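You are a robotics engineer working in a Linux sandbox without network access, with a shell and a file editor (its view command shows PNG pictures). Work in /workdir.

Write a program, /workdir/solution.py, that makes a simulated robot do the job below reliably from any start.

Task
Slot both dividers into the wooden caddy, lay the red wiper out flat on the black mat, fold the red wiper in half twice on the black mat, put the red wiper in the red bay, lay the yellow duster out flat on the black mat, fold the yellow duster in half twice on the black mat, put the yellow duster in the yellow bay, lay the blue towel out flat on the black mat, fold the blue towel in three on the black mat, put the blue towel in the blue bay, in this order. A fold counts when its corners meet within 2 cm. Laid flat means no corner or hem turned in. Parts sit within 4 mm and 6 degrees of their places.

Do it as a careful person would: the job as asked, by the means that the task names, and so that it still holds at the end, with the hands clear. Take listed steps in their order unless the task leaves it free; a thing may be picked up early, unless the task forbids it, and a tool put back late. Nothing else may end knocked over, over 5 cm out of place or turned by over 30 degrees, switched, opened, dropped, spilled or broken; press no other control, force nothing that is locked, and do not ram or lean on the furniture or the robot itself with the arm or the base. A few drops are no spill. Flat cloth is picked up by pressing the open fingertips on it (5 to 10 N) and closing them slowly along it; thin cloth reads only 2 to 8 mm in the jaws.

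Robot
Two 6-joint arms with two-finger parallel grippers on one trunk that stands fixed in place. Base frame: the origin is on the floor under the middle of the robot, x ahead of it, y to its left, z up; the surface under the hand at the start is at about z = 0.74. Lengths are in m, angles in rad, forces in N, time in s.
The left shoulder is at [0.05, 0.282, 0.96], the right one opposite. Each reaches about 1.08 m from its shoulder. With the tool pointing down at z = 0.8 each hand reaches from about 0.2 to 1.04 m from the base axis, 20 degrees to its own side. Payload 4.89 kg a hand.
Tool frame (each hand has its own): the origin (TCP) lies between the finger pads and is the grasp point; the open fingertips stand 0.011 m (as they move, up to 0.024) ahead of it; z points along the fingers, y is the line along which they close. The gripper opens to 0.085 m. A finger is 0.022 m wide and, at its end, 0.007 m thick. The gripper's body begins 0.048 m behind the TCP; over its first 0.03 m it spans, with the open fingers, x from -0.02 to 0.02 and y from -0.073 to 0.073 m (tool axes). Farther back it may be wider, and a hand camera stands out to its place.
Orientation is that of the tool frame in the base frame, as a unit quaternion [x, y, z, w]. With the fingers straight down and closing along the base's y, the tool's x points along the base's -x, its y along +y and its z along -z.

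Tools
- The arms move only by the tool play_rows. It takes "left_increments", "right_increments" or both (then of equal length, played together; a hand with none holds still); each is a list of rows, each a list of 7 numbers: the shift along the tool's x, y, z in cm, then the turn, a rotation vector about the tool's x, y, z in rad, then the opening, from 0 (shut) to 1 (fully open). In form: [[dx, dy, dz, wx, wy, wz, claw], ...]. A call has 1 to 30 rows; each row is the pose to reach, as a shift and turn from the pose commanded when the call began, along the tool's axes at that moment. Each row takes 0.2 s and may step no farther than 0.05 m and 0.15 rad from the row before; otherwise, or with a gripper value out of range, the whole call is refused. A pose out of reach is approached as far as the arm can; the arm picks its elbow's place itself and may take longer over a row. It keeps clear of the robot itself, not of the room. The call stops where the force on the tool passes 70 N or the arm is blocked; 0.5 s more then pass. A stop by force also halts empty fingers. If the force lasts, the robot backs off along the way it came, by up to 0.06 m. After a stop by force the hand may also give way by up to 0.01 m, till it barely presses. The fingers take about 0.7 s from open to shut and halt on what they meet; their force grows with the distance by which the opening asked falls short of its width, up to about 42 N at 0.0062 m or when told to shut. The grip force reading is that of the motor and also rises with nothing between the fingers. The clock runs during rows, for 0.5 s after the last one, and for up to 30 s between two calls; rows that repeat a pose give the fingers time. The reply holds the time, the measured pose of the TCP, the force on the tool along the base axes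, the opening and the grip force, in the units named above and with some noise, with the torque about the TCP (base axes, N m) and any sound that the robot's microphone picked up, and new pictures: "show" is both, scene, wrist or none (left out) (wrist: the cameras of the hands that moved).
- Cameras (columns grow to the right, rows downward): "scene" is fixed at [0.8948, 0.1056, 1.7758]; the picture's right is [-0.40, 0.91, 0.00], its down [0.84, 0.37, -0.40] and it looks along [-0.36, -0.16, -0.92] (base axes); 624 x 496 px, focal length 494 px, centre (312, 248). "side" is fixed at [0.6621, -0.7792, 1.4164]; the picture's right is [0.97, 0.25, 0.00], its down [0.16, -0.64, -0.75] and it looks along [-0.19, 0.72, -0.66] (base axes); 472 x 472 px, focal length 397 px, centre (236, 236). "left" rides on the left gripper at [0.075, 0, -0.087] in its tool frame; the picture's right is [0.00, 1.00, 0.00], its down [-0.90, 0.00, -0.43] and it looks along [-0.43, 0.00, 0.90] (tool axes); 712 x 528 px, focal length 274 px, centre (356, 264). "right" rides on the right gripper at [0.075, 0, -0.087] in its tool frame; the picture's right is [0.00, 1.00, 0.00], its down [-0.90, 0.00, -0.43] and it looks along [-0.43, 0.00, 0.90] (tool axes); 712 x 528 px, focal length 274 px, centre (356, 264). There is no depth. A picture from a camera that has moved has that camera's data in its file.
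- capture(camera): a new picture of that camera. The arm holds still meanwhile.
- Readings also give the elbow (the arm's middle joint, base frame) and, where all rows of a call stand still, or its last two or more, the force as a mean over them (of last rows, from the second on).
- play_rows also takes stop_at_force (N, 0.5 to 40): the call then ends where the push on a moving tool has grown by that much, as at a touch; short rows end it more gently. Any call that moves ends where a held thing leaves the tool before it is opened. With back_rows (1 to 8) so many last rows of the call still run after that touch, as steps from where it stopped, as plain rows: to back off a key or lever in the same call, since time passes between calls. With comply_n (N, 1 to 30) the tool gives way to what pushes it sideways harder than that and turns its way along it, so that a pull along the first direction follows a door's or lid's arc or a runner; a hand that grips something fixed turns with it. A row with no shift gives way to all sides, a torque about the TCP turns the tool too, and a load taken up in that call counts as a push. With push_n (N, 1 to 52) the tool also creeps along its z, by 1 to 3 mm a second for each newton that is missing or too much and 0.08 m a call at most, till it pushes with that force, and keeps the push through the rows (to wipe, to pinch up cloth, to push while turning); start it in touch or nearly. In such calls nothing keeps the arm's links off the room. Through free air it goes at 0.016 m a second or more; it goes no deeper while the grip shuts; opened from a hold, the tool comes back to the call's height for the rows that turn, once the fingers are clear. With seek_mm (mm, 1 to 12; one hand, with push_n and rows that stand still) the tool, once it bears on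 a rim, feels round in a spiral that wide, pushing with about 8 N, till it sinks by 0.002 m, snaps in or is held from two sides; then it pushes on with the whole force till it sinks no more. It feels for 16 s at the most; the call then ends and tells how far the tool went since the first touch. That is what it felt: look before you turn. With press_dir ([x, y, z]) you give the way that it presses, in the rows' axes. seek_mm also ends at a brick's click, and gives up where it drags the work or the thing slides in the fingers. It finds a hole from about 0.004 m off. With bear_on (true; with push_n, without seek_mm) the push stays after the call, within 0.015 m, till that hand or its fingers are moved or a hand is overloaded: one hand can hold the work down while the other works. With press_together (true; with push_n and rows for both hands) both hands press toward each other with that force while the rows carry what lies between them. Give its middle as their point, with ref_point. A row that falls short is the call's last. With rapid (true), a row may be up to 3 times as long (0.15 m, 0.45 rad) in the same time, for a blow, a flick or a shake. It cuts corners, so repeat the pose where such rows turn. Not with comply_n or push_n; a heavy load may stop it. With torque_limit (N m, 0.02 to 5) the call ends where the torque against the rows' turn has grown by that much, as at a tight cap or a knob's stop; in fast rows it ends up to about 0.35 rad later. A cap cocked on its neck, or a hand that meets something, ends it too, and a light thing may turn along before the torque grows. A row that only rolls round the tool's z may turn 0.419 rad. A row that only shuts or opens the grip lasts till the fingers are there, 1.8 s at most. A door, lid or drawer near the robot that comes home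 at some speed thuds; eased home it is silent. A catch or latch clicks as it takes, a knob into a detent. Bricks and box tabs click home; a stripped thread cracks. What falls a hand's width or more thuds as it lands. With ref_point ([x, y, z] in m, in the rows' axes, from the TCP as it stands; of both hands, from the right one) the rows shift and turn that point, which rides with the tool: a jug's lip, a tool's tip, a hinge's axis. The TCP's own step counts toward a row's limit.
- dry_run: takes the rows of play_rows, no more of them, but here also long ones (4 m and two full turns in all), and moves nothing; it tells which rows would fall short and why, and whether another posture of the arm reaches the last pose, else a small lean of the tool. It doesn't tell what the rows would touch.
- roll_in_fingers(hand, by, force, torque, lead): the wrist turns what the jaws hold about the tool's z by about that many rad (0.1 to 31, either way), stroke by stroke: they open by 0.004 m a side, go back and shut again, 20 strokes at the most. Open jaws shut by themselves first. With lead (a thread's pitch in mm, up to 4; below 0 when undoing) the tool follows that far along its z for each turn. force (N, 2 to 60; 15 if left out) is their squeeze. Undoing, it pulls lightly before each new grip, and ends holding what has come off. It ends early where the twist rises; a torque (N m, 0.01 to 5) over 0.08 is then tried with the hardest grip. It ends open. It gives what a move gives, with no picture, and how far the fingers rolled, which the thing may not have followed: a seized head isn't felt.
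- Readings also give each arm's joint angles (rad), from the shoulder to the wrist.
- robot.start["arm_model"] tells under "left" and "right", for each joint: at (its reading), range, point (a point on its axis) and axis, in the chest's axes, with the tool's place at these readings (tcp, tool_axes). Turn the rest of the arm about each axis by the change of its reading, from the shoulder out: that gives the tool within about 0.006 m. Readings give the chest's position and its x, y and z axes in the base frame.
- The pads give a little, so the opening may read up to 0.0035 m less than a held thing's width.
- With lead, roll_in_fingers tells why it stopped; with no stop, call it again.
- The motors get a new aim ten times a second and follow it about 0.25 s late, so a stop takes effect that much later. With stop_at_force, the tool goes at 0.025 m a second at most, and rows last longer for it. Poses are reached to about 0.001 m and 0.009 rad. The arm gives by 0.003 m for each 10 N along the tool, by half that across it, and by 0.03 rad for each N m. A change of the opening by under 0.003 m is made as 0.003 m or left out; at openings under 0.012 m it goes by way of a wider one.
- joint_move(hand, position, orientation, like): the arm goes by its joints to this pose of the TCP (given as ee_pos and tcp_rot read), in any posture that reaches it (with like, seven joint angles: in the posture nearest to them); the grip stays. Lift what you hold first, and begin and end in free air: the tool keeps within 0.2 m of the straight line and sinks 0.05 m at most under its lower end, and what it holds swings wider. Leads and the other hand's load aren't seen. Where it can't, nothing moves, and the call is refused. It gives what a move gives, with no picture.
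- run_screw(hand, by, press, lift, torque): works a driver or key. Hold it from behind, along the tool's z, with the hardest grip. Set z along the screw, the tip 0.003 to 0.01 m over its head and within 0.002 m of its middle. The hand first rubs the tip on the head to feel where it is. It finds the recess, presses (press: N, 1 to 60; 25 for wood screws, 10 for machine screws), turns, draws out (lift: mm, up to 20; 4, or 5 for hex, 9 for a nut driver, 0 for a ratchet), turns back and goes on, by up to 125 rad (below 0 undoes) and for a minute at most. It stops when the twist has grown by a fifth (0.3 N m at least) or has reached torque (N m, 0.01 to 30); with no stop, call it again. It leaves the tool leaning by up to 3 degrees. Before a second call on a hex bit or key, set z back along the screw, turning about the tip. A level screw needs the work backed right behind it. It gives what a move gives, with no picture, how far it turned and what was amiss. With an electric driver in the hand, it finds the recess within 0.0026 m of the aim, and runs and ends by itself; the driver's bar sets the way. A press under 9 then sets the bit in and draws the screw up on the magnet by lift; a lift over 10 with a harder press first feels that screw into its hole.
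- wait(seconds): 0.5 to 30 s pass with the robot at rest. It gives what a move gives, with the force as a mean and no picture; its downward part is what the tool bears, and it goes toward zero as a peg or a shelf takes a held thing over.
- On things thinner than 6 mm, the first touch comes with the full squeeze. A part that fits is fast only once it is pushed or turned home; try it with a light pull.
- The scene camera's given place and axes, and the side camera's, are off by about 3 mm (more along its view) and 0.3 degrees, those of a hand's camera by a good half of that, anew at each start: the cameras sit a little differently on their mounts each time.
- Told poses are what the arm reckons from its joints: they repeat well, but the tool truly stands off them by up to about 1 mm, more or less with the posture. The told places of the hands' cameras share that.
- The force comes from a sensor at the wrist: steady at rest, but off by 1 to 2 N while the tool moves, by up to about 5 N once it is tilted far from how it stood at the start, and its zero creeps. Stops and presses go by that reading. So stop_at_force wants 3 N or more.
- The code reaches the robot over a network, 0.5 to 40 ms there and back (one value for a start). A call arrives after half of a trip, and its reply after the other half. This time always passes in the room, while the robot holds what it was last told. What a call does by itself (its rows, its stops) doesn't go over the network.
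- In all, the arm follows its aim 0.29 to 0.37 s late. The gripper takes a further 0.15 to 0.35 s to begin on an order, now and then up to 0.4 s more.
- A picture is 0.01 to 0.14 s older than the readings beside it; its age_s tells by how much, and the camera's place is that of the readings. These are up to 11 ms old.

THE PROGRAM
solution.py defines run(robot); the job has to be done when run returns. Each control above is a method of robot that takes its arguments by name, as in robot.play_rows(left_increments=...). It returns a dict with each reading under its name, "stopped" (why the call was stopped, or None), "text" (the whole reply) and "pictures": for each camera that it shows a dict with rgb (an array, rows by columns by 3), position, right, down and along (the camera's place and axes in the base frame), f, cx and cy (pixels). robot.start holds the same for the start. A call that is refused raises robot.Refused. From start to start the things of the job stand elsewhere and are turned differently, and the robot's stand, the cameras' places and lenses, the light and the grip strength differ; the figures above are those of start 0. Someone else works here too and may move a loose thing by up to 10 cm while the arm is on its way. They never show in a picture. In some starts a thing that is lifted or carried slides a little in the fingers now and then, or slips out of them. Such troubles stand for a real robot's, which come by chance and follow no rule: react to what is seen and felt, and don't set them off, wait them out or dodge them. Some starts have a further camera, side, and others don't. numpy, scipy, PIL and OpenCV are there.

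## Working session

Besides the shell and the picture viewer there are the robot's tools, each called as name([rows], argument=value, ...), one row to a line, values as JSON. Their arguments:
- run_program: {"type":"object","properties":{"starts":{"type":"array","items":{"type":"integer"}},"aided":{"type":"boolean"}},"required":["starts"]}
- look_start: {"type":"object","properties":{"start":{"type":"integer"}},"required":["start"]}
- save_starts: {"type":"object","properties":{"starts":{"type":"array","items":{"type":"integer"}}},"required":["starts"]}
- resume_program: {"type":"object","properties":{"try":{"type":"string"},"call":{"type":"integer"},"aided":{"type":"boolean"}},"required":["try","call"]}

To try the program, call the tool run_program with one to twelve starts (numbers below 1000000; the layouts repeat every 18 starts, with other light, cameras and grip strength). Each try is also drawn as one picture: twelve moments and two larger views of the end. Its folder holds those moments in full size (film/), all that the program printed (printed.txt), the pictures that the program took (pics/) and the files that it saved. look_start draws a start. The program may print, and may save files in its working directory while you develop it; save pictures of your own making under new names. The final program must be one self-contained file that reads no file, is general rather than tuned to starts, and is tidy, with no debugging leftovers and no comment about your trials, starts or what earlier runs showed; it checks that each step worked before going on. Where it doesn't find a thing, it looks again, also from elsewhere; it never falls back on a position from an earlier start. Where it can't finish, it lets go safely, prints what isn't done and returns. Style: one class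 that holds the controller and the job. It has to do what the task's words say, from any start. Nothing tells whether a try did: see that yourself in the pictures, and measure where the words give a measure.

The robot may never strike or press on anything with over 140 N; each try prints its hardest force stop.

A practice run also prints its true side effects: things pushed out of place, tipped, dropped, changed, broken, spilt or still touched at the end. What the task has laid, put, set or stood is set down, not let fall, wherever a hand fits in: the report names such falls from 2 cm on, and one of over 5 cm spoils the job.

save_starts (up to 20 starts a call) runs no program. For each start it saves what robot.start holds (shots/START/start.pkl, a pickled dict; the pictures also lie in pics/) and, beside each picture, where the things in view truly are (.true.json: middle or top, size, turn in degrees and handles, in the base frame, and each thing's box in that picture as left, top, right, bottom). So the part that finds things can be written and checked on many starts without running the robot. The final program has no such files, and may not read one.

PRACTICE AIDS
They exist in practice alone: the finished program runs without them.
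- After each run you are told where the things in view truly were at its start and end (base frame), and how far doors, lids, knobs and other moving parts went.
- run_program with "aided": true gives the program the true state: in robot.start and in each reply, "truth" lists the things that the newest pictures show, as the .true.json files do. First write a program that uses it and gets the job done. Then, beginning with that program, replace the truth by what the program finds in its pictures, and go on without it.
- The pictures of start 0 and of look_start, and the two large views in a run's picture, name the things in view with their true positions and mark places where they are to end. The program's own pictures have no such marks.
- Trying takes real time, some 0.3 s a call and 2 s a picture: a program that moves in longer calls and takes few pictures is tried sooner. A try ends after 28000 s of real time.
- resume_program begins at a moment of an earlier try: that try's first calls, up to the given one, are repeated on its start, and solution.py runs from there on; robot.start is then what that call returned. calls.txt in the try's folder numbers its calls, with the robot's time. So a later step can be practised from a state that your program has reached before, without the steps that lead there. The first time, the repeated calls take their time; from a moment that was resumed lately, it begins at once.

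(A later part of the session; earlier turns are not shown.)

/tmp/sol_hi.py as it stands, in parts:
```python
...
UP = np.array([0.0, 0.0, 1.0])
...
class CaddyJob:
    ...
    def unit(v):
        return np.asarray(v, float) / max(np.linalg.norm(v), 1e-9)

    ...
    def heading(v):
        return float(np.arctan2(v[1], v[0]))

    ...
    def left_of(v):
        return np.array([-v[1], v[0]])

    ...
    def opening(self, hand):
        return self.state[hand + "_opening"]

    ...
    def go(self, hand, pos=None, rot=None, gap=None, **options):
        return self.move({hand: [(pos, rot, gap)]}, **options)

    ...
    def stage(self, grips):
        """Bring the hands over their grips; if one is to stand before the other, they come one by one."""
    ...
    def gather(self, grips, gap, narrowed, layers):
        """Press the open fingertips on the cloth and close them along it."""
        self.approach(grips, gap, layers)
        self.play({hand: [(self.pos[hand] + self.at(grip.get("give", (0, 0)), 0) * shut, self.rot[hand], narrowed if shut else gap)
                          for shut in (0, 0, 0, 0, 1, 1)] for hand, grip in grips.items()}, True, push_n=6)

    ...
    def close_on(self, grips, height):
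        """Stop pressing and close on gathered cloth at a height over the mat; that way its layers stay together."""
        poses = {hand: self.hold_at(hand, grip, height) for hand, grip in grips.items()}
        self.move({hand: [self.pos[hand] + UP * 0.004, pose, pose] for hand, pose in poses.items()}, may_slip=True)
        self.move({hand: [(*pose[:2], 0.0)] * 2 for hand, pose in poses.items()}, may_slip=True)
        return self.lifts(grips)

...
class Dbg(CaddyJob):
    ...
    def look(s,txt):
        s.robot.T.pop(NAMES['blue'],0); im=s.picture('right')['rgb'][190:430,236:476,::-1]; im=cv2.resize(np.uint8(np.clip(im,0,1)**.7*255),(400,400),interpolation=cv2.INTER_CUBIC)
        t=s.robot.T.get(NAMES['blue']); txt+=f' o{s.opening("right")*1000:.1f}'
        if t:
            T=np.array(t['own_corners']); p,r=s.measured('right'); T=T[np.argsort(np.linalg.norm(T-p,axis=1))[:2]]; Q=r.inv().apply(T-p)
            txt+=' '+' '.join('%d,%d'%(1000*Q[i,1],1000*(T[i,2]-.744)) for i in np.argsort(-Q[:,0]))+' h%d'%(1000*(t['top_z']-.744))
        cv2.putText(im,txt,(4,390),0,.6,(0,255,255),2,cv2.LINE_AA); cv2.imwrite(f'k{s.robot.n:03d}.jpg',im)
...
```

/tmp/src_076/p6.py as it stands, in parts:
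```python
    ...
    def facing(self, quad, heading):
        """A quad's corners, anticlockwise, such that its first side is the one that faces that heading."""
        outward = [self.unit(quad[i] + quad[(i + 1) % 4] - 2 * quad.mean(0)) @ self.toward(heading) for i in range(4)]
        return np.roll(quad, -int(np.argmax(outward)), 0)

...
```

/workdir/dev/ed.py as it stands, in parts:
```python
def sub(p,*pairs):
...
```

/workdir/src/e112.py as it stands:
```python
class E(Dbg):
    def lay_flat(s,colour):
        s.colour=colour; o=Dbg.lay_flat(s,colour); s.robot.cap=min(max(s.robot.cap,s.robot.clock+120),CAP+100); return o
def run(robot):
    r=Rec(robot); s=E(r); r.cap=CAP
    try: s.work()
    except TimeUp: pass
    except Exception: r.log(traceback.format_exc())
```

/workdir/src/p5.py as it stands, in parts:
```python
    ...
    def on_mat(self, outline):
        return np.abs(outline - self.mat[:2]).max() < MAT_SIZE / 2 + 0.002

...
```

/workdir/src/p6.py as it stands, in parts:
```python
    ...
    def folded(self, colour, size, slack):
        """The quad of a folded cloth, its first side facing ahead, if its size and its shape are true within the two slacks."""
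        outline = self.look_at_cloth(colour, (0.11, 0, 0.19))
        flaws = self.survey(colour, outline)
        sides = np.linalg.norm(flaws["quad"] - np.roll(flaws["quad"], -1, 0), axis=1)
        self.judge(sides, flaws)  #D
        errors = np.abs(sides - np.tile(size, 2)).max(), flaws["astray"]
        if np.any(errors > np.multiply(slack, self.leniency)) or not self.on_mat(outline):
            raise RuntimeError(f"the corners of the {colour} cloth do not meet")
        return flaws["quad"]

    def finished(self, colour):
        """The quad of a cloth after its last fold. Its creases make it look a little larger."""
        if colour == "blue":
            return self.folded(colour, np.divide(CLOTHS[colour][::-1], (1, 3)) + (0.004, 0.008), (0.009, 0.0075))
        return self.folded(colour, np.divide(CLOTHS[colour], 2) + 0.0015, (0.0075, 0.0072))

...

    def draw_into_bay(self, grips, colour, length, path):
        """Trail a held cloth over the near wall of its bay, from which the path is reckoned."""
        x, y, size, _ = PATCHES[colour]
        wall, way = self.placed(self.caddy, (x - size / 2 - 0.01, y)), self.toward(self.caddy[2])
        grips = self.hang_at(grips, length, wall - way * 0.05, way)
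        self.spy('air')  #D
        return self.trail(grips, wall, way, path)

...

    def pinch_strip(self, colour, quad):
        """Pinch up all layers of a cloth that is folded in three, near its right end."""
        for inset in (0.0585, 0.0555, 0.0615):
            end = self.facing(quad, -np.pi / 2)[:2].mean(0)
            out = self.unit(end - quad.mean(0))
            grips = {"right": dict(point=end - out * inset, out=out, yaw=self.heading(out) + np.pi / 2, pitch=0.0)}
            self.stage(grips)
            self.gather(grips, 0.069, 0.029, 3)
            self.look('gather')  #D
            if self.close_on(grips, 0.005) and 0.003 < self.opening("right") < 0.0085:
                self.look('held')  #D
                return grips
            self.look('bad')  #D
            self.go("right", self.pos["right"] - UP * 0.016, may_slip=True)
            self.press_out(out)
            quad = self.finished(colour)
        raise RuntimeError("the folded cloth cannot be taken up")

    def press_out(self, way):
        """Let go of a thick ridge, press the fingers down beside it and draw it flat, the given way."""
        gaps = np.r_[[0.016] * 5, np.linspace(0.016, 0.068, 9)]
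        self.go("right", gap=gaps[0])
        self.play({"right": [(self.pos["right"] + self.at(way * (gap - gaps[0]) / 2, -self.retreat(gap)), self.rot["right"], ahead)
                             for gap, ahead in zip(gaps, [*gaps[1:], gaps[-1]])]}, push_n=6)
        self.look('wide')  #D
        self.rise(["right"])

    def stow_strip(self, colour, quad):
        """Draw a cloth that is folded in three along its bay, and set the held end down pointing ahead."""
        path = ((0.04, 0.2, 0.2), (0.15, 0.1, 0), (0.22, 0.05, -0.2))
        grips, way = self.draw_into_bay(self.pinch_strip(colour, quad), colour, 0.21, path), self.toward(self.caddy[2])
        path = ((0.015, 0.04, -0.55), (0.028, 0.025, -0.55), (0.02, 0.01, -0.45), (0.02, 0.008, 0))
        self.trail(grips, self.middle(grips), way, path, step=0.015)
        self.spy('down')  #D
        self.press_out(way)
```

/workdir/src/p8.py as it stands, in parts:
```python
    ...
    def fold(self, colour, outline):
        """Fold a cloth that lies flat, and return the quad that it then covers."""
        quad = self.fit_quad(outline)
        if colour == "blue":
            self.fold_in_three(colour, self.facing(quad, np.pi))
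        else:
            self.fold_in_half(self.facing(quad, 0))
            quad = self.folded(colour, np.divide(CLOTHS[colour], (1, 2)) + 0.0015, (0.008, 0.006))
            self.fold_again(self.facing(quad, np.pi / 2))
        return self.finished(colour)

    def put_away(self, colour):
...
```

View /workdir/dev/m.png

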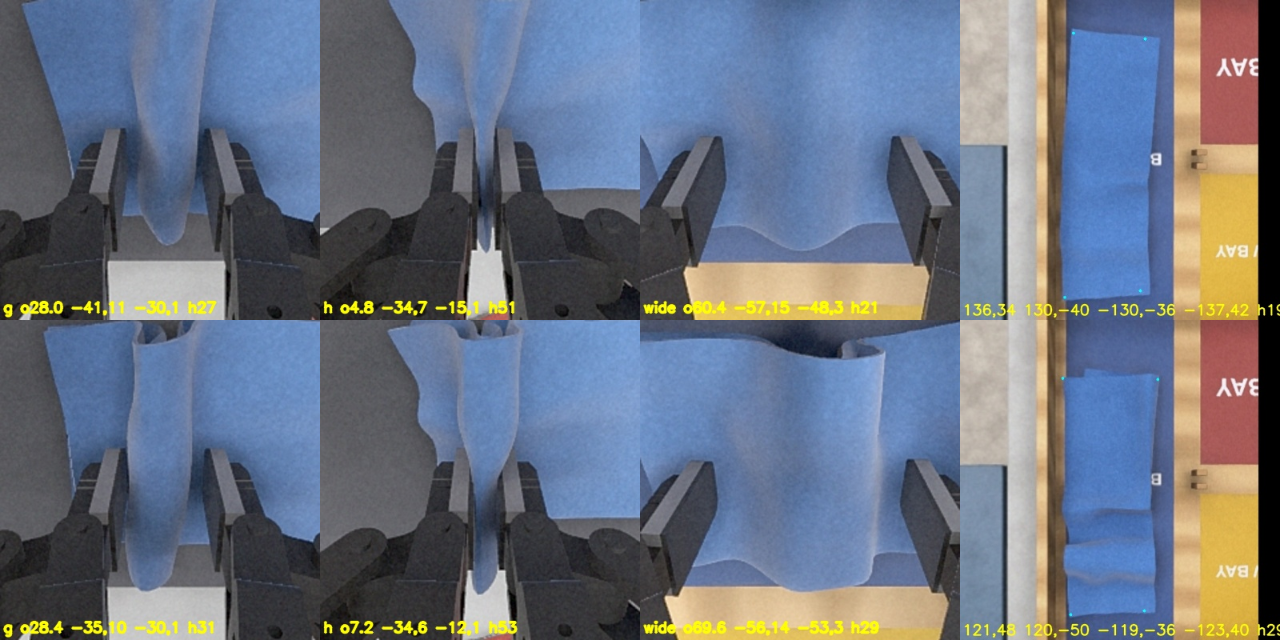

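```bash
cd /workdir; python3 - <<'EOF'
import sys; sys.path.insert(0,'dev')
from ed import sub
sub('p6.py',('    def pinch_strip','    def press_out'),'''    def pinch_strip(self, colour, quad):
        """Pinch up all layers of a cloth that is folded in three, near the free corner of the lowest one."""
        for _ in range(2):
            end = self.facing(quad, -np.pi / 2)[:2].mean(0)
            out = self.unit(end - quad.mean(0))
            point = end - out * 0.0585 + self.left_of(out) * 0.014
            grips = {"right": dict(point=point, out=out, yaw=self.heading(out) + np.pi / 2, pitch=0.0)}
            self.stage(grips)
            self.gather(grips, 0.069, 0.029, 3)
            if self.close_on(grips, 0.005) and 0.0042 / self.leniency < self.opening("right") < 0.0085:
                self.look('held')  #D
                return grips
            self.look('bad')  #D
            self.go("right", self.pos["right"] - UP * 0.016, may_slip=True)
            self.press_out(out)
            quad = self.finished(colour)
        raise RuntimeError("the folded cloth cannot be taken up")

''',' or not self.on_mat(outline):\n            raise RuntimeError(f"the corners',':\n            raise RuntimeError(f"the corners',
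'def draw_into_bay(self, grips, colour, length, path):','def draw_into_bay(self, grips, colour, length, path, aside=0.0):',
'(x - size / 2 - 0.01, y))','(x - size / 2 - 0.01, y + aside))',
'colour, 0.21, path), self','colour, 0.21, path, 0.011), self')
sub('p8.py','        return self.finished(colour)\n','''        quad = self.finished(colour)
        if not self.on_mat(quad):
            raise RuntimeError(f"the folded {colour} cloth is not on the mat")
        return quad
''')
EOF
sh dev/v.sh e112.py CAP=1800; timeout 500 python3 src/fake.py 7 12 2>&1 | tail -20
```

```text
trouble: the folded cloth cannot be taken up
trouble: the blue cloth goes back to the mat
trouble: the folded cloth cannot be taken up
trouble: the blue cloth goes back to the mat
trouble: the folded cloth cannot be taken up
trouble: the blue cloth goes back to the mat
all done
7 1147 S; Sh249; P; P; P; s1:12; s0:16; P; P; s0:14; s5:13; S; Sh249; P; P; P; s1:14; TROUBLE the folded cloth cannot be taken up; TROUBLE the blue cloth goes back to the mat; TROUBLE the folded cloth cannot be taken up; TROUBLE the blue cloth goes back to the mat; TROUBLE the folded cloth cannot be taken  set()
trouble: the folded cloth cannot be taken up
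trouble: the blue cloth goes back to the mat
trouble: the folded cloth cannot be taken up
trouble: the blue cloth goes back to the mat
trouble: the folded cloth cannot be taken up
trouble: the blue cloth goes back to the mat
trouble: the folded cloth cannot be taken up
trouble: the blue cloth goes back to the mat
trouble: the folded cloth cannot be taken up
trouble: the blue cloth goes back to the mat
all done
12 1188 S; Sh249; P; P; P; s5:9; s4:21; P; P; s5:12; P; S; Sh248; P; P; P; s4:22; s3:9; TROUBLE the folded cloth cannot be taken up; TROUBLE the blue cloth goes back to the mat; TROUBLE the folded cloth cannot be taken up; TROUBLE the blue cloth goes back to the mat; TROUBLE the folded cloth cannot be taken set()
```

run_program(starts=[54,55,56,57,61,62,63,64,66,67,68,71], aided=true)

```text
start 54: the program ran to its end; ended at 1801 s after 1042 calls; force stops 0; side effects: wp duster is still touched; picture: runs/136_start54/film.png
truly, at the start (base frame, m): long divider middle [0.747, -0.226, 0.772], turned -93.0 degrees; short divider middle [0.707, -0.224, 0.772], turned -93.0 degrees; red wiper middle [0.679, 0.157, 0.757], its own corners [[0.66, 0.254, 0.741], [0.626, 0.16, 0.741], [0.69, 0.133, 0.756], [0.663, 0.202, 0.76]], 22% lying open; black mat top [0.412, 0.125, 0.744], turned -90.0 degrees; red bay top [0.372, -0.155, 0.746], turned -90.0 degrees; yellow duster middle [0.84, 0.041, 0.757], its own corners [[0.856, 0.148, 0.744], [0.843, 0.069, 0.741], [0.777, -0.064, 0.741], [0.908, 0.047, 0.741]], 27% lying open; yellow bay top [0.562, -0.155, 0.746], turned -90.0 degrees; blue towel middle [0.606, 0.414, 0.757], its own corners [[0.647, 0.501, 0.741], [0.653, 0.398, 0.741], [0.601, 0.326, 0.741], [0.5, 0.364, 0.741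]], 27% lying open; blue bay top [0.467, -0.31, 0.746], turned -90.0 degrees; wooden caddy middle [0.467, -0.225, 0.762], turned -90.0 degrees; divider rest middle [0.727, -0.225, 0.752], turned -93.0 degrees; red scrap tray middle [0.627, 0.565, 0.756], turned -90.0 degrees
truly, at the end (base frame, m): long divider middle [0.469, -0.241, 0.77], turned 180.0 degrees; short divider middle [0.47, -0.157, 0.77], turned -90.0 degrees; red wiper middle [0.36, -0.159, 0.751], its own corners [[0.302, -0.222, 0.751], [0.3, -0.222, 0.753], [0.303, -0.221, 0.755], [0.307, -0.219, 0.748]], 26% lying open; black mat top [0.412, 0.125, 0.744], turned -90.0 degrees; red bay top [0.375, -0.155, 0.746], turned -90.0 degrees; yellow duster middle [0.349, 0.119, 0.751], its own corners [[0.301, 0.04, 0.77], [0.28, 0.216, 0.744], [0.297, 0.056, 0.745], [0.478, 0.021, 0.745]], 40% lying open; yellow bay top [0.565, -0.155, 0.746], turned -90.0 degrees; blue towel middle [0.606, 0.414, 0.757], its own corners [[0.647, 0.501, 0.741], [0.653, 0.398, 0.741], [0.601, 0.326, 0.741], [0.5, 0.364, 0.741]], 27% lying open; blue bay top [0.47, -0.31, 0.746], turned -90.0 degrees; wooden caddy middle [0.47, -0.225, 0.762], turned -90.0 degrees
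trouble: the corners of the yellow cloth do not meet

start 55: the program ran to its end; ended at 1801 s after 1017 calls; force stops 0; side effects: wp towel is still touched; picture: runs/136_start55/film.png
truly, at the start (base frame, m): long divider middle [0.806, -0.235, 0.772], turned -95.0 degrees; short divider middle [0.766, -0.232, 0.772], turned -95.0 degrees; red wiper middle [0.73, -0.007, 0.757], its own corners [[0.682, 0.086, 0.741], [0.691, -0.011, 0.741], [0.792, -0.046, 0.741], [0.757, 0.059, 0.741]], 25% lying open; black mat top [0.462, 0.025, 0.744], turned -90.0 degrees; red bay top [0.422, -0.255, 0.746], turned -90.0 degrees; yellow duster middle [0.959, 0.036, 0.754], its own corners [[0.949, 0.148, 0.745], [0.959, 0.052, 0.741], [0.945, -0.09, 0.741], [1.03, 0.049, 0.741]], 26% lying open; yellow bay top [0.612, -0.255, 0.746], turned -90.0 degrees; blue towel middle [0.72, 0.284, 0.754], its own corners [[0.732, 0.382, 0.741], [0.773, 0.289, 0.741], [0.73, 0.195, 0.741], [0.595, 0.231, 0.741]], 33% lying open; blue bay top [0.517, -0.41, 0.746], turned -90.0 degrees; wooden caddy middle [0.517, -0.325, 0.762], turned -90.0 degrees; red scrap tray middle [0.677, 0.465, 0.756], turned -90.0 degrees; divider rest middle [0.786, -0.234, 0.752], turned -95.0 degrees; cracked impeller middle [0.737, 0.59, 0.758], turned -90.0 degrees; blue impeller middle [0.627, 0.59, 0.758], turned -78.0 degrees
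truly, at the end (base frame, m): long divider middle [0.518, -0.341, 0.77], turned 180.0 degrees; short divider middle [0.518, -0.256, 0.77], turned -90.0 degrees; red wiper middle [0.408, -0.253, 0.75], its own corners [[0.353, -0.316, 0.747], [0.35, -0.313, 0.761], [0.343, -0.31, 0.758], [0.35, -0.301, 0.747]], 27% lying open; black mat top [0.462, 0.025, 0.744], turned -90.0 degrees; red bay top [0.423, -0.255, 0.746], turned -90.0 degrees; yellow duster middle [0.595, -0.254, 0.749], its own corners [[0.538, -0.317, 0.747], [0.532, -0.311, 0.752], [0.533, -0.313, 0.754], [0.539, -0.315, 0.753]], 27% lying open; yellow bay top [0.613, -0.255, 0.746], turned -90.0 degrees; blue towel middle [0.583, 0.037, 1.109], its own corners [[0.62, 0.029, 1.258], [0.606, 0.057, 1.066], [0.551, 0.019, 0.94], [0.658, 0.069, 1.056]], 14% lying open; blue bay top [0.518, -0.41, 0.746], turned -90.0 degrees; wooden caddy middle [0.518, -0.324, 0.762], turned -90.0 degrees; divider rest middle [0.786, -0.234, 0.752], turned -95.0 degrees
trouble: something slipped out of the fingers

start 56: the program ran to its end; ended at 1801 s after 1043 calls; force stops 0; side effects: wp wiper is still touched; picture: runs/136_start56/film.png
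truly, at the start (base frame, m): long divider middle [0.865, -0.258, 0.772], turned -88.0 degrees; short divider middle [0.825, -0.259, 0.772], turned -88.0 degrees; red wiper middle [0.769, 0.092, 0.758], its own corners [[0.74, 0.187, 0.756], [0.711, 0.094, 0.741], [0.817, 0.057, 0.741], [0.773, 0.172, 0.741]], 27% lying open; black mat top [0.512, 0.075, 0.744], turned -90.0 degrees; red bay top [0.472, -0.205, 0.746], turned -90.0 degrees; yellow duster middle [0.967, 0.114, 0.754], its own corners [[0.963, 0.228, 0.741], [0.952, 0.138, 0.74], [0.959, -0.034, 0.741], [0.984, 0.149, 0.75]], 25% lying open; yellow bay top [0.662, -0.205, 0.746], turned -90.0 degrees; blue towel middle [0.683, 0.349, 0.756], its own corners [[0.716, 0.425, 0.741], [0.713, 0.321, 0.741], [0.681, 0.248, 0.741], [0.561, 0.387, 0.742]], 35% lying open; blue bay top [0.567, -0.36, 0.746], turned -90.0 degrees; wooden caddy middle [0.567, -0.275, 0.762], turned -90.0 degrees; divider rest middle [0.845, -0.258, 0.752], turned -88.0 degrees; red scrap tray middle [0.727, 0.515, 0.756], turned -90.0 degrees; short stitching lock middle [0.722, -0.59, 0.748], turned -96.0 degrees; long stitching lock middle [0.852, -0.59, 0.748], turned -87.0 degrees; blue impeller middle [0.677, 0.64, 0.758], turned -78.0 degrees; long stitching lock middle [0.722, -0.64, 0.748], turned -90.0 degrees
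truly, at the end (base frame, m): long divider middle [0.569, -0.29, 0.77], turned 180.0 degrees; short divider middle [0.57, -0.205, 0.77], turned -90.0 degrees; red wiper middle [0.511, 0.072, 0.746], its own corners [[0.64, 0.196, 0.747], [0.633, -0.061, 0.746], [0.384, -0.044, 0.752], [0.392, 0.204, 0.745]], 98% lying open; black mat top [0.512, 0.075, 0.744], turned -90.0 degrees; red bay top [0.476, -0.203, 0.746], turned -90.0 degrees; yellow duster middle [0.967, 0.114, 0.754], its own corners [[0.963, 0.228, 0.741], [0.952, 0.138, 0.74], [0.959, -0.034, 0.741], [0.984, 0.149, 0.75]], 25% lying open; yellow bay top [0.666, -0.204, 0.746], turned -90.0 degrees; blue towel middle [0.681, 0.349, 0.755], its own corners [[0.716, 0.425, 0.741], [0.714, 0.321, 0.741], [0.693, 0.235, 0.743], [0.56, 0.394, 0.742]], 39% lying open; blue bay top [0.57, -0.359, 0.746], turned -90.0 degrees; wooden caddy middle [0.57, -0.273, 0.762], turned -90.0 degrees; divider rest middle [0.845, -0.258, 0.752], turned -88.0 degrees; red scrap tray middle [0.727, 0.515, 0.756], turned -90.0 degrees
trouble: the corners of the red cloth do not meet
trouble: the corners of the red cloth do not meet
trouble: no second corner of the cloth could be taken
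trouble: the corners of the red cloth do not meet

start 57: the program ran to its end; ended at 1803 s after 1035 calls; force stops 0; side effects: wp duster is still touched; picture: runs/136_start57/film.png
truly, at the start (base frame, m): long divider middle [0.759, -0.328, 0.772], turned -72.0 degrees; short divider middle [0.721, -0.34, 0.772], turned -72.0 degrees; red wiper middle [0.678, 0.01, 0.754], its own corners [[0.61, 0.095, 0.741], [0.616, 0.013, 0.741], [0.701, -0.025, 0.741], [0.677, 0.074, 0.745]], 30% lying open; black mat top [0.412, 0.025, 0.744], turned -90.0 degrees; red bay top [0.372, -0.255, 0.746], turned -90.0 degrees; yellow duster middle [0.821, 0.035, 0.753], its own corners [[0.815, 0.149, 0.743], [0.803, 0.058, 0.74], [0.768, -0.093, 0.741], [0.904, 0.06, 0.741]], 32% lying open; yellow bay top [0.562, -0.255, 0.746], turned -90.0 degrees; blue towel middle [0.629, 0.283, 0.758], its own corners [[0.653, 0.384, 0.741], [0.683, 0.272, 0.741], [0.654, 0.191, 0.741], [0.504, 0.235, 0.741]], 33% lying open; blue bay top [0.467, -0.41, 0.746], turned -90.0 degrees; divider rest middle [0.74, -0.334, 0.752], turned -72.0 degrees; wooden caddy middle [0.467, -0.325, 0.762], turned -90.0 degrees; red scrap tray middle [0.627, 0.465, 0.756], turned -90.0 degrees
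truly, at the end (base frame, m): long divider middle [0.471, -0.338, 0.77], turned 0.0 degrees; short divider middle [0.47, -0.253, 0.77], turned 90.0 degrees; red wiper middle [0.357, -0.254, 0.75], its own corners [[0.294, -0.314, 0.757], [0.306, -0.314, 0.757], [0.305, -0.32, 0.747], [0.297, -0.316, 0.747]], 26% lying open; black mat top [0.412, 0.025, 0.744], turned -90.0 degrees; red bay top [0.375, -0.252, 0.746], turned -90.0 degrees; yellow duster middle [0.365, 0.034, 0.749], its own corners [[0.421, -0.121, 0.747], [0.34, -0.049, 0.744], [0.296, 0.15, 0.745], [0.476, 0.095, 0.751]], 64% lying open; yellow bay top [0.565, -0.252, 0.746], turned -90.0 degrees; blue towel middle [0.629, 0.283, 0.757], its own corners [[0.653, 0.384, 0.741], [0.683, 0.272, 0.741], [0.654, 0.191, 0.741], [0.504, 0.235, 0.741]], 33% lying open; blue bay top [0.47, -0.407, 0.746], turned -90.0 degrees; wooden caddy middle [0.47, -0.321, 0.762], turned -90.0 degrees
trouble: the long divider does not go in as it is held
trouble: the long divider does not go in as it is held
trouble: the corners of the yellow cloth do not meet
trouble: the corners of the yellow cloth do not meet

start 61: the program ran to its end; ended at 1801 s after 1038 calls; force stops 0; side effects: wp wiper is still touched; picture: runs/136_start61/film.png
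truly, at the start (base frame, m): long divider middle [0.693, -0.311, 0.772], turned -100.0 degrees; short divider middle [0.654, -0.304, 0.772], turned -100.0 degrees; red wiper middle [0.625, -0.038, 0.756], its own corners [[0.586, 0.06, 0.76], [0.564, -0.022, 0.741], [0.666, -0.074, 0.741], [0.629, 0.037, 0.743]], 24% lying open; black mat top [0.362, -0.025, 0.744], turned -90.0 degrees; red bay top [0.322, -0.305, 0.746], turned -90.0 degrees; yellow duster middle [0.802, -0.02, 0.753], its own corners [[0.811, 0.097, 0.741], [0.782, 0.007, 0.74], [0.746, -0.125, 0.741], [0.829, 0.009, 0.778]], 23% lying open; yellow bay top [0.512, -0.305, 0.746], turned -90.0 degrees; blue towel middle [0.586, 0.245, 0.757], its own corners [[0.622, 0.317, 0.741], [0.583, 0.241, 0.741], [0.557, 0.151, 0.741], [0.473, 0.203, 0.741]], 27% lying open; blue bay top [0.417, -0.46, 0.746], turned -90.0 degrees; divider rest middle [0.673, -0.307, 0.752], turned -100.0 degrees; wooden caddy middle [0.417, -0.375, 0.762], turned -90.0 degrees; short stitching lock middle [0.572, -0.69, 0.748], turned -96.0 degrees; long stitching lock middle [0.702, -0.69, 0.748], turned -87.0 degrees; red scrap tray middle [0.577, 0.415, 0.756], turned -90.0 degrees; long stitching lock middle [0.572, -0.74, 0.748], turned -90.0 degrees; medium stitching lock middle [0.702, -0.74, 0.748], turned -93.0 degrees
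truly, at the end (base frame, m): long divider middle [0.419, -0.39, 0.77], turned 180.0 degrees; short divider middle [0.42, -0.305, 0.77], turned 90.0 degrees; red wiper middle [0.375, -0.015, 0.749], its own corners [[0.49, -0.143, 0.745], [0.298, -0.104, 0.752], [0.317, 0.114, 0.745], [0.477, 0.109, 0.745]], 79% lying open; black mat top [0.362, -0.025, 0.744], turned -90.0 degrees; red bay top [0.325, -0.304, 0.746], turned -90.0 degrees; yellow duster middle [0.802, -0.02, 0.753], its own corners [[0.811, 0.097, 0.741], [0.782, 0.007, 0.74], [0.746, -0.125, 0.741], [0.829, 0.009, 0.778]], 23% lying open; yellow bay top [0.515, -0.304, 0.746], turned -90.0 degrees; blue towel middle [0.586, 0.245, 0.757], its own corners [[0.622, 0.317, 0.741], [0.583, 0.241, 0.741], [0.557, 0.151, 0.741], [0.473, 0.203, 0.741]], 27% lying open; blue bay top [0.42, -0.459, 0.746], turned -90.0 degrees; wooden caddy middle [0.42, -0.373, 0.762], turned -90.0 degrees; divider rest middle [0.673, -0.307, 0.752], turned -100.0 degrees; red scrap tray middle [0.577, 0.415, 0.756], turned -90.0 degrees
trouble: a pose is out of reach
trouble: a pose is out of reach
trouble: the corners of the red cloth do not meet

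start 62: the program ran to its end; ended at 1806 s after 1031 calls; force stops 0; side effects: wp duster is still touched; picture: runs/136_start62/film.png
truly, at the start (base frame, m): long divider middle [0.868, -0.218, 0.772], turned -72.0 degrees; short divider middle [0.83, -0.231, 0.772], turned -72.0 degrees; red wiper middle [0.775, 0.135, 0.758], its own corners [[0.716, 0.222, 0.758], [0.71, 0.139, 0.742], [0.831, 0.1, 0.741], [0.793, 0.207, 0.741]], 24% lying open; black mat top [0.512, 0.125, 0.744], turned -90.0 degrees; red bay top [0.472, -0.155, 0.746], turned -90.0 degrees; yellow duster middle [0.973, 0.147, 0.753], its own corners [[0.956, 0.261, 0.741], [0.949, 0.17, 0.74], [0.94, 0.021, 0.741], [0.976, 0.174, 0.763]], 23% lying open; yellow bay top [0.662, -0.155, 0.746], turned -90.0 degrees; blue towel middle [0.685, 0.417, 0.757], its own corners [[0.704, 0.509, 0.741], [0.726, 0.396, 0.741], [0.666, 0.329, 0.741], [0.572, 0.373, 0.741]], 26% lying open; blue bay top [0.567, -0.31, 0.746], turned -90.0 degrees; wooden caddy middle [0.567, -0.225, 0.762], turned -90.0 degrees; divider rest middle [0.849, -0.225, 0.752], turned -72.0 degrees; short stitching lock middle [0.722, -0.54, 0.748], turned -96.0 degrees; long stitching lock middle [0.722, -0.59, 0.748], turned -90.0 degrees; red scrap tray middle [0.727, 0.565, 0.756], turned -90.0 degrees; long stitching lock middle [0.852, -0.54, 0.748], turned -87.0 degrees
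truly, at the end (base frame, m): long divider middle [0.567, -0.243, 0.77], turned 0.0 degrees; short divider middle [0.567, -0.158, 0.77], turned 90.0 degrees; red wiper middle [0.455, -0.156, 0.751], its own corners [[0.393, -0.218, 0.751], [0.393, -0.218, 0.753], [0.4, -0.216, 0.762], [0.409, -0.203, 0.748]], 27% lying open; black mat top [0.512, 0.125, 0.744], turned -90.0 degrees; red bay top [0.473, -0.156, 0.746], turned -90.0 degrees; yellow duster middle [0.595, 0.028, 1.074], its own corners [[0.582, -0.051, 1.125], [0.605, 0.008, 1.096], [0.605, 0.013, 1.084], [0.605, 0.02, 1.085]], 13% lying open; yellow bay top [0.663, -0.157, 0.746], turned -90.0 degrees; blue towel middle [0.685, 0.417, 0.757], its own corners [[0.704, 0.509, 0.741], [0.726, 0.396, 0.741], [0.666, 0.329, 0.741], [0.572, 0.373, 0.741]], 26% lying open; blue bay top [0.567, -0.312, 0.746], turned -90.0 degrees; wooden caddy middle [0.568, -0.226, 0.762], turned -90.0 degrees
trouble: the corners of the yellow cloth do not meet

start 63: the program ran to its end; ended at 1697 s after 947 calls; force stops 0; side effects: none; picture: runs/136_start63/film.png
truly, at the start (base frame, m): long divider middle [0.884, -0.261, 0.772], turned -75.0 degrees; short divider middle [0.845, -0.272, 0.772], turned -75.0 degrees; red wiper middle [0.755, 0.108, 0.756], its own corners [[0.705, 0.199, 0.759], [0.694, 0.117, 0.741], [0.8, 0.088, 0.741], [0.738, 0.187, 0.745]], 21% lying open; black mat top [0.512, 0.075, 0.744], turned -90.0 degrees; red bay top [0.472, -0.205, 0.746], turned -90.0 degrees; yellow duster middle [0.954, 0.109, 0.756], its own corners [[0.992, 0.213, 0.743], [0.954, 0.131, 0.74], [0.879, 0.003, 0.741], [0.961, 0.138, 0.777]], 23% lying open; yellow bay top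 [0.662, -0.205, 0.746], turned -90.0 degrees; blue towel middle [0.748, 0.371, 0.756], its own corners [[0.781, 0.459, 0.741], [0.807, 0.351, 0.742], [0.753, 0.256, 0.744], [0.641, 0.367, 0.741]], 29% lying open; blue bay top [0.567, -0.36, 0.746], turned -90.0 degrees; wooden caddy middle [0.567, -0.275, 0.762], turned -90.0 degrees; red scrap tray middle [0.727, 0.515, 0.756], turned -90.0 degrees; divider rest middle [0.864, -0.267, 0.752], turned -75.0 degrees
truly, at the end (base frame, m): long divider middle [0.569, -0.292, 0.77], turned 0.0 degrees; short divider middle [0.57, -0.207, 0.77], turned 90.0 degrees; red wiper middle [0.463, -0.203, 0.75], its own corners [[0.399, -0.264, 0.75], [0.405, -0.258, 0.747], [0.404, -0.266, 0.756], [0.399, -0.26, 0.756]], 27% lying open; black mat top [0.512, 0.075, 0.744], turned -90.0 degrees; red bay top [0.475, -0.205, 0.746], turned -90.0 degrees; yellow duster middle [0.654, -0.203, 0.749], its own corners [[0.589, -0.264, 0.747], [0.593, -0.261, 0.747], [0.643, -0.264, 0.756], [0.639, -0.264, 0.762]], 26% lying open; yellow bay top [0.665, -0.206, 0.746], turned -90.0 degrees; blue towel middle [0.568, -0.367, 0.75], its own corners [[0.433, -0.331, 0.747], [0.44, -0.408, 0.75], [0.691, -0.41, 0.756], [0.666, -0.356, 0.747]], 34% lying open; blue bay top [0.57, -0.361, 0.746], turned -90.0 degrees; wooden caddy middle [0.57, -0.275, 0.762], turned -90.0 degrees; red scrap tray middle [0.727, 0.515, 0.756], turned -90.0 degrees; blue impeller middle [0.677, 0.64, 0.758], turned -78.0 degrees; short stitching lock middle [0.722, -0.59, 0.748], turned -96.0 degrees; long stitching lock middle [0.722, -0.64, 0.748], turned -90.0 degrees; cracked impeller middle [0.787, 0.64, 0.758], turned -90.0 degrees; medium stitching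 lock middle [0.722, -0.69, 0.748], turned -84.0 degrees
trouble: the corners of the yellow cloth do not meet
all done

start 64: the program ran to its end; ended at 1802 s after 1097 calls; force stops 0; side effects: none; picture: runs/136_start64/film.png
truly, at the start (base frame, m): long divider middle [0.824, -0.187, 0.772], turned -87.0 degrees; short divider middle [0.784, -0.188, 0.772], turned -87.0 degrees; red wiper middle [0.691, 0.103, 0.755], its own corners [[0.633, 0.182, 0.741], [0.649, 0.122, 0.741], [0.756, 0.089, 0.741], [0.638, 0.173, 0.743]], 25% lying open; black mat top [0.462, 0.075, 0.744], turned -90.0 degrees; red bay top [0.422, -0.205, 0.746], turned -90.0 degrees; yellow duster middle [0.893, 0.055, 0.755], its own corners [[0.861, 0.163, 0.744], [0.881, 0.073, 0.74], [0.953, -0.043, 0.741], [0.931, 0.117, 0.741]], 30% lying open; yellow bay top [0.612, -0.205, 0.746], turned -90.0 degrees; blue towel middle [0.706, 0.365, 0.757], its own corners [[0.775, 0.449, 0.741], [0.777, 0.36, 0.741], [0.701, 0.284, 0.741], [0.582, 0.348, 0.741]], 29% lying open; blue bay top [0.517, -0.36, 0.746], turned -90.0 degrees; divider rest middle [0.804, -0.188, 0.752], turned -87.0 degrees; wooden caddy middle [0.517, -0.275, 0.762], turned -90.0 degrees; short stitching lock middle [0.672, -0.59, 0.748], turned -96.0 degrees; long stitching lock middle [0.802, -0.59, 0.748], turned -87.0 degrees; long stitching lock middle [0.672, -0.64, 0.748], turned -90.0 degrees; medium stitching lock middle [0.802, -0.64, 0.748], turned -93.0 degrees; red scrap tray middle [0.677, 0.515, 0.756], turned -90.0 degrees
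truly, at the end (base frame, m): long divider middle [0.515, -0.288, 0.77], turned 180.0 degrees; short divider middle [0.516, -0.204, 0.77], turned -90.0 degrees; red wiper middle [0.444, 0.101, 0.749], its own corners [[0.341, 0.164, 0.745], [0.331, -0.001, 0.752], [0.574, -0.005, 0.745], [0.55, 0.148, 0.749]], 70% lying open; black mat top [0.462, 0.075, 0.744], turned -90.0 degrees; red bay top [0.421, -0.202, 0.746], turned -90.0 degrees; yellow duster middle [0.893, 0.055, 0.755], its own corners [[0.861, 0.163, 0.744], [0.881, 0.073, 0.74], [0.953, -0.043, 0.741], [0.931, 0.117, 0.741]], 30% lying open; yellow bay top [0.611, -0.202, 0.746], turned -90.0 degrees; blue towel middle [0.706, 0.365, 0.757], its own corners [[0.775, 0.449, 0.741], [0.777, 0.36, 0.741], [0.701, 0.284, 0.741], [0.582, 0.348, 0.741]], 29% lying open; blue bay top [0.515, -0.357, 0.746], turned -90.0 degrees; wooden caddy middle [0.516, -0.272, 0.762], turned -90.0 degrees; divider rest middle [0.803, -0.188, 0.752], turned -87.0 degrees; short stitching lock middle [0.672, -0.59, 0.748], turned -96.0 degrees
trouble: the corners of the red cloth do not meet
trouble: the corners of the red cloth do not meet
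trouble: no second corner of the cloth could be taken
trouble: the corners of the red cloth do not meet

start 66: the program ran to its end; ended at 1075 s after 611 calls; force stops 0; side effects: none; picture: runs/136_start66/film.png
truly, at the start (base frame, m): long divider middle [0.894, -0.311, 0.772], turned -85.0 degrees; short divider middle [0.854, -0.314, 0.772], turned -85.0 degrees; red wiper middle [0.779, 0.057, 0.755], its own corners [[0.745, 0.157, 0.758], [0.713, 0.073, 0.744], [0.814, 0.018, 0.741], [0.806, 0.132, 0.758]], 29% lying open; black mat top [0.512, 0.025, 0.744], turned -90.0 degrees; red bay top [0.472, -0.255, 0.746], turned -90.0 degrees; yellow duster middle [0.934, 0.006, 0.755], its own corners [[0.964, 0.114, 0.741], [0.929, 0.026, 0.74], [0.859, -0.106, 0.741], [1.011, 0.005, 0.741]], 28% lying open; yellow bay top [0.662, -0.255, 0.746], turned -90.0 degrees; blue towel middle [0.756, 0.301, 0.759], its own corners [[0.778, 0.377, 0.741], [0.798, 0.293, 0.741], [0.74, 0.211, 0.741], [0.64, 0.267, 0.741]], 26% lying open; blue bay top [0.567, -0.41, 0.746], turned -90.0 degrees; wooden caddy middle [0.567, -0.325, 0.762], turned -90.0 degrees; divider rest middle [0.874, -0.313, 0.752], turned -85.0 degrees; short stitching lock middle [0.722, -0.64, 0.748], turned -96.0 degrees; long stitching lock middle [0.722, -0.69, 0.748], turned -90.0 degrees; long stitching lock middle [0.852, -0.64, 0.748], turned -87.0 degrees
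truly, at the end (base frame, m): long divider middle [0.569, -0.342, 0.77], turned 0.0 degrees; short divider middle [0.568, -0.258, 0.77], turned 90.0 degrees; red wiper middle [0.459, -0.257, 0.75], its own corners [[0.403, -0.32, 0.747], [0.401, -0.315, 0.757], [0.396, -0.317, 0.75], [0.397, -0.318, 0.749]], 27% lying open; black mat top [0.512, 0.025, 0.744], turned -90.0 degrees; red bay top [0.473, -0.256, 0.746], turned -90.0 degrees; yellow duster middle [0.659, -0.257, 0.749], its own corners [[0.6, -0.319, 0.747], [0.594, -0.312, 0.748], [0.594, -0.314, 0.749], [0.598, -0.312, 0.75]], 26% lying open; yellow bay top [0.663, -0.257, 0.746], turned -90.0 degrees; blue towel middle [0.576, -0.411, 0.752], its own corners [[0.45, -0.448, 0.76], [0.435, -0.384, 0.747], [0.703, -0.38, 0.747], [0.706, -0.452, 0.76]], 34% lying open; blue bay top [0.568, -0.411, 0.746], turned -90.0 degrees; wooden caddy middle [0.568, -0.326, 0.762], turned -90.0 degrees; red scrap tray middle [0.727, 0.465, 0.756], turned -90.0 degrees; blue impeller middle [0.677, 0.59, 0.758], turned -78.0 degrees; short stitching lock middle [0.722, -0.64, 0.748], turned -96.0 degrees; long stitching lock middle [0.722, -0.69, 0.748], turned -90.0 degrees; medium stitching lock middle [0.722, -0.74, 0.748], turned -84.0 degrees; long stitching lock middle [0.852, -0.64, 0.748], turned -87.0 degrees
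all done

start 67: the program ran to its end; ended at 1803 s after 1108 calls; force stops 0; side effects: wp wiper is still touched; picture: runs/136_start67/film.png
truly, at the start (base frame, m): long divider middle [0.814, -0.199, 0.772], turned -106.0 degrees; short divider middle [0.776, -0.188, 0.772], turned -106.0 degrees; red wiper middle [0.714, 0.115, 0.757], its own corners [[0.705, 0.214, 0.757], [0.666, 0.129, 0.741], [0.761, 0.063, 0.741], [0.705, 0.186, 0.771]], 22% lying open; black mat top [0.462, 0.125, 0.744], turned -90.0 degrees; red bay top [0.422, -0.155, 0.746], turned -90.0 degrees; yellow duster middle [0.938, 0.138, 0.755], its own corners [[0.928, 0.249, 0.741], [0.933, 0.16, 0.74], [0.888, 0.014, 0.741], [1.014, 0.172, 0.741]], 31% lying open; yellow bay top [0.612, -0.155, 0.746], turned -90.0 degrees; blue towel middle [0.704, 0.37, 0.755], its own corners [[0.75, 0.463, 0.741], [0.742, 0.341, 0.741], [0.7, 0.274, 0.743], [0.719, 0.409, 0.774]], 25% lying open; blue bay top [0.517, -0.31, 0.746], turned -90.0 degrees; wooden caddy middle [0.517, -0.225, 0.762], turned -90.0 degrees; red scrap tray middle [0.677, 0.565, 0.756], turned -90.0 degrees; cracked impeller middle [0.737, 0.69, 0.758], turned -90.0 degrees; divider rest middle [0.795, -0.194, 0.752], turned -106.0 degrees; blue impeller middle [0.627, 0.69, 0.758], turned -78.0 degrees
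truly, at the end (base frame, m): long divider middle [0.519, -0.242, 0.77], turned -180.0 degrees; short divider middle [0.519, -0.157, 0.77], turned -90.0 degrees; red wiper middle [0.449, 0.134, 0.747], its own corners [[0.331, 0.265, 0.745], [0.324, 0.014, 0.745], [0.573, 0.007, 0.745], [0.571, 0.256, 0.746]], 94% lying open; black mat top [0.462, 0.125, 0.744], turned -90.0 degrees; red bay top [0.424, -0.156, 0.746], turned -90.0 degrees; yellow duster middle [0.938, 0.138, 0.755], its own corners [[0.928, 0.249, 0.741], [0.933, 0.16, 0.74], [0.888, 0.014, 0.741], [1.014, 0.172, 0.741]], 31% lying open; yellow bay top [0.614, -0.156, 0.746], turned -90.0 degrees; blue towel middle [0.705, 0.37, 0.755], its own corners [[0.75, 0.463, 0.741], [0.742, 0.341, 0.741], [0.7, 0.274, 0.743], [0.719, 0.409, 0.773]], 25% lying open; blue bay top [0.52, -0.311, 0.746], turned -90.0 degrees; wooden caddy middle [0.519, -0.225, 0.762], turned -90.0 degrees
trouble: the corners of the red cloth do not meet
trouble: the corners of the red cloth do not meet
trouble: the corners of the red cloth do not meet
trouble: no second corner of the cloth could be taken
trouble: the corners of the red cloth do not meet
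trouble: no second corner of the cloth could be taken

start 68: the program ran to its end; ended at 1127 s after 687 calls; force stops 0; side effects: none; picture: runs/136_start68/film.png
truly, at the start (base frame, m): long divider middle [0.727, -0.31, 0.772], turned -79.0 degrees; short divider middle [0.688, -0.318, 0.772], turned -79.0 degrees; red wiper middle [0.609, 0.018, 0.755], its own corners [[0.569, 0.12, 0.756], [0.544, 0.027, 0.741], [0.651, -0.019, 0.741], [0.637, 0.108, 0.741]], 31% lying open; black mat top [0.362, 0.025, 0.744], turned -90.0 degrees; red bay top [0.322, -0.255, 0.746], turned -90.0 degrees; yellow duster middle [0.814, 0.011, 0.753], its own corners [[0.824, 0.125, 0.741], [0.8, 0.038, 0.74], [0.795, -0.139, 0.741], [0.833, 0.056, 0.763]], 23% lying open; yellow bay top [0.512, -0.255, 0.746], turned -90.0 degrees; blue towel middle [0.619, 0.292, 0.758], its own corners [[0.639, 0.372, 0.741], [0.671, 0.321, 0.741], [0.605, 0.2, 0.741], [0.515, 0.245, 0.741]], 25% lying open; blue bay top [0.417, -0.41, 0.746], turned -90.0 degrees; divider rest middle [0.707, -0.314, 0.752], turned -79.0 degrees; wooden caddy middle [0.417, -0.325, 0.762], turned -90.0 degrees; short stitching lock middle [0.572, -0.64, 0.748], turned -96.0 degrees; long stitching lock middle [0.702, -0.64, 0.748], turned -87.0 degrees; red scrap tray middle [0.577, 0.465, 0.756], turned -90.0 degrees
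truly, at the end (base frame, m): long divider middle [0.42, -0.338, 0.77], turned 0.0 degrees; short divider middle [0.42, -0.254, 0.77], turned 90.0 degrees; red wiper middle [0.309, -0.251, 0.75], its own corners [[0.258, -0.317, 0.747], [0.248, -0.312, 0.747], [0.244, -0.311, 0.75], [0.259, -0.311, 0.753]], 27% lying open; black mat top [0.362, 0.025, 0.744], turned -90.0 degrees; red bay top [0.326, -0.252, 0.746], turned -90.0 degrees; yellow duster middle [0.5, -0.251, 0.749], its own corners [[0.437, -0.309, 0.75], [0.44, -0.312, 0.747], [0.442, -0.314, 0.747], [0.441, -0.305, 0.758]], 25% lying open; yellow bay top [0.516, -0.252, 0.746], turned -90.0 degrees; blue towel middle [0.425, -0.411, 0.749], its own corners [[0.288, -0.451, 0.751], [0.288, -0.377, 0.747], [0.562, -0.378, 0.747], [0.56, -0.452, 0.759]], 36% lying open; blue bay top [0.421, -0.407, 0.746], turned -90.0 degrees; wooden caddy middle [0.421, -0.322, 0.762], turned -90.0 degrees; red scrap tray middle [0.577, 0.465, 0.756], turned -90.0 degrees; blue impeller middle [0.527, 0.59, 0.758], turned -78.0 degrees; short stitching lock middle [0.572, -0.64, 0.748], turned -96.0 degrees; long stitching lock middle [0.572, -0.69, 0.748], turned -90.0 degrees; cracked impeller middle [0.637, 0.59, 0.758], turned -90.0 degrees; medium stitching lock middle [0.572, -0.74, 0.748], turned -84.0 degrees
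trouble: the corners of the blue cloth do not meet
trouble: no second corner of the cloth could be taken
all done

start 71: the program ran to its end; ended at 1552 s after 912 calls; force stops 0; side effects: none; picture: runs/136_start71/film.png
truly, at the start (base frame, m): long divider middle [0.754, -0.154, 0.772], turned -110.0 degrees; short divider middle [0.717, -0.141, 0.772], turned -110.0 degrees; red wiper middle [0.683, 0.217, 0.758], its own corners [[0.639, 0.307, 0.758], [0.635, 0.213, 0.741], [0.721, 0.196, 0.741], [0.661, 0.285, 0.748]], 20% lying open; black mat top [0.412, 0.175, 0.744], turned -90.0 degrees; red bay top [0.372, -0.105, 0.746], turned -90.0 degrees; yellow duster middle [0.912, 0.21, 0.753], its own corners [[0.871, 0.312, 0.741], [0.905, 0.226, 0.74], [0.951, 0.083, 0.741], [0.953, 0.276, 0.741]], 31% lying open; yellow bay top [0.562, -0.105, 0.746], turned -90.0 degrees; blue towel middle [0.669, 0.463, 0.756], its own corners [[0.7, 0.544, 0.741], [0.724, 0.439, 0.741], [0.664, 0.376, 0.741], [0.562, 0.444, 0.743]], 25% lying open; blue bay top [0.467, -0.26, 0.746], turned -90.0 degrees; wooden caddy middle [0.467, -0.175, 0.762], turned -90.0 degrees; divider rest middle [0.735, -0.147, 0.752], turned -110.0 degrees; red scrap tray middle [0.627, 0.615, 0.756], turned -90.0 degrees
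truly, at the end (base frame, m): long divider middle [0.469, -0.191, 0.77], turned 180.0 degrees; short divider middle [0.469, -0.107, 0.77], turned -90.0 degrees; red wiper middle [0.357, -0.106, 0.75], its own corners [[0.301, -0.169, 0.754], [0.301, -0.167, 0.747], [0.294, -0.164, 0.751], [0.292, -0.166, 0.753]], 27% lying open; black mat top [0.412, 0.175, 0.744], turned -90.0 degrees; red bay top [0.375, -0.105, 0.746], turned -90.0 degrees; yellow duster middle [0.562, -0.099, 0.751], its own corners [[0.497, -0.159, 0.75], [0.493, -0.147, 0.75], [0.503, -0.156, 0.759], [0.506, -0.152, 0.749]], 26% lying open; yellow bay top [0.565, -0.105, 0.746], turned -90.0 degrees; blue towel middle [0.477, -0.263, 0.749], its own corners [[0.612, -0.306, 0.757], [0.607, -0.228, 0.747], [0.345, -0.222, 0.747], [0.341, -0.294, 0.761]], 35% lying open; blue bay top [0.47, -0.26, 0.746], turned -90.0 degrees; wooden caddy middle [0.47, -0.175, 0.762], turned -90.0 degrees; red scrap tray middle [0.627, 0.615, 0.756], turned -90.0 degrees; blue impeller middle [0.577, 0.74, 0.758], turned -78.0 degrees; short stitching lock middle [0.622, -0.49, 0.748], turned -96.0 degrees; long stitching lock middle [0.622, -0.54, 0.748], turned -90.0 degrees; cracked impeller middle [0.687, 0.74, 0.758], turned -90.0 degrees; medium stitching lock middle [0.622, -0.59, 0.748], turned -84.0 degrees
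trouble: the corners of the yellow cloth do not meet
all done
```

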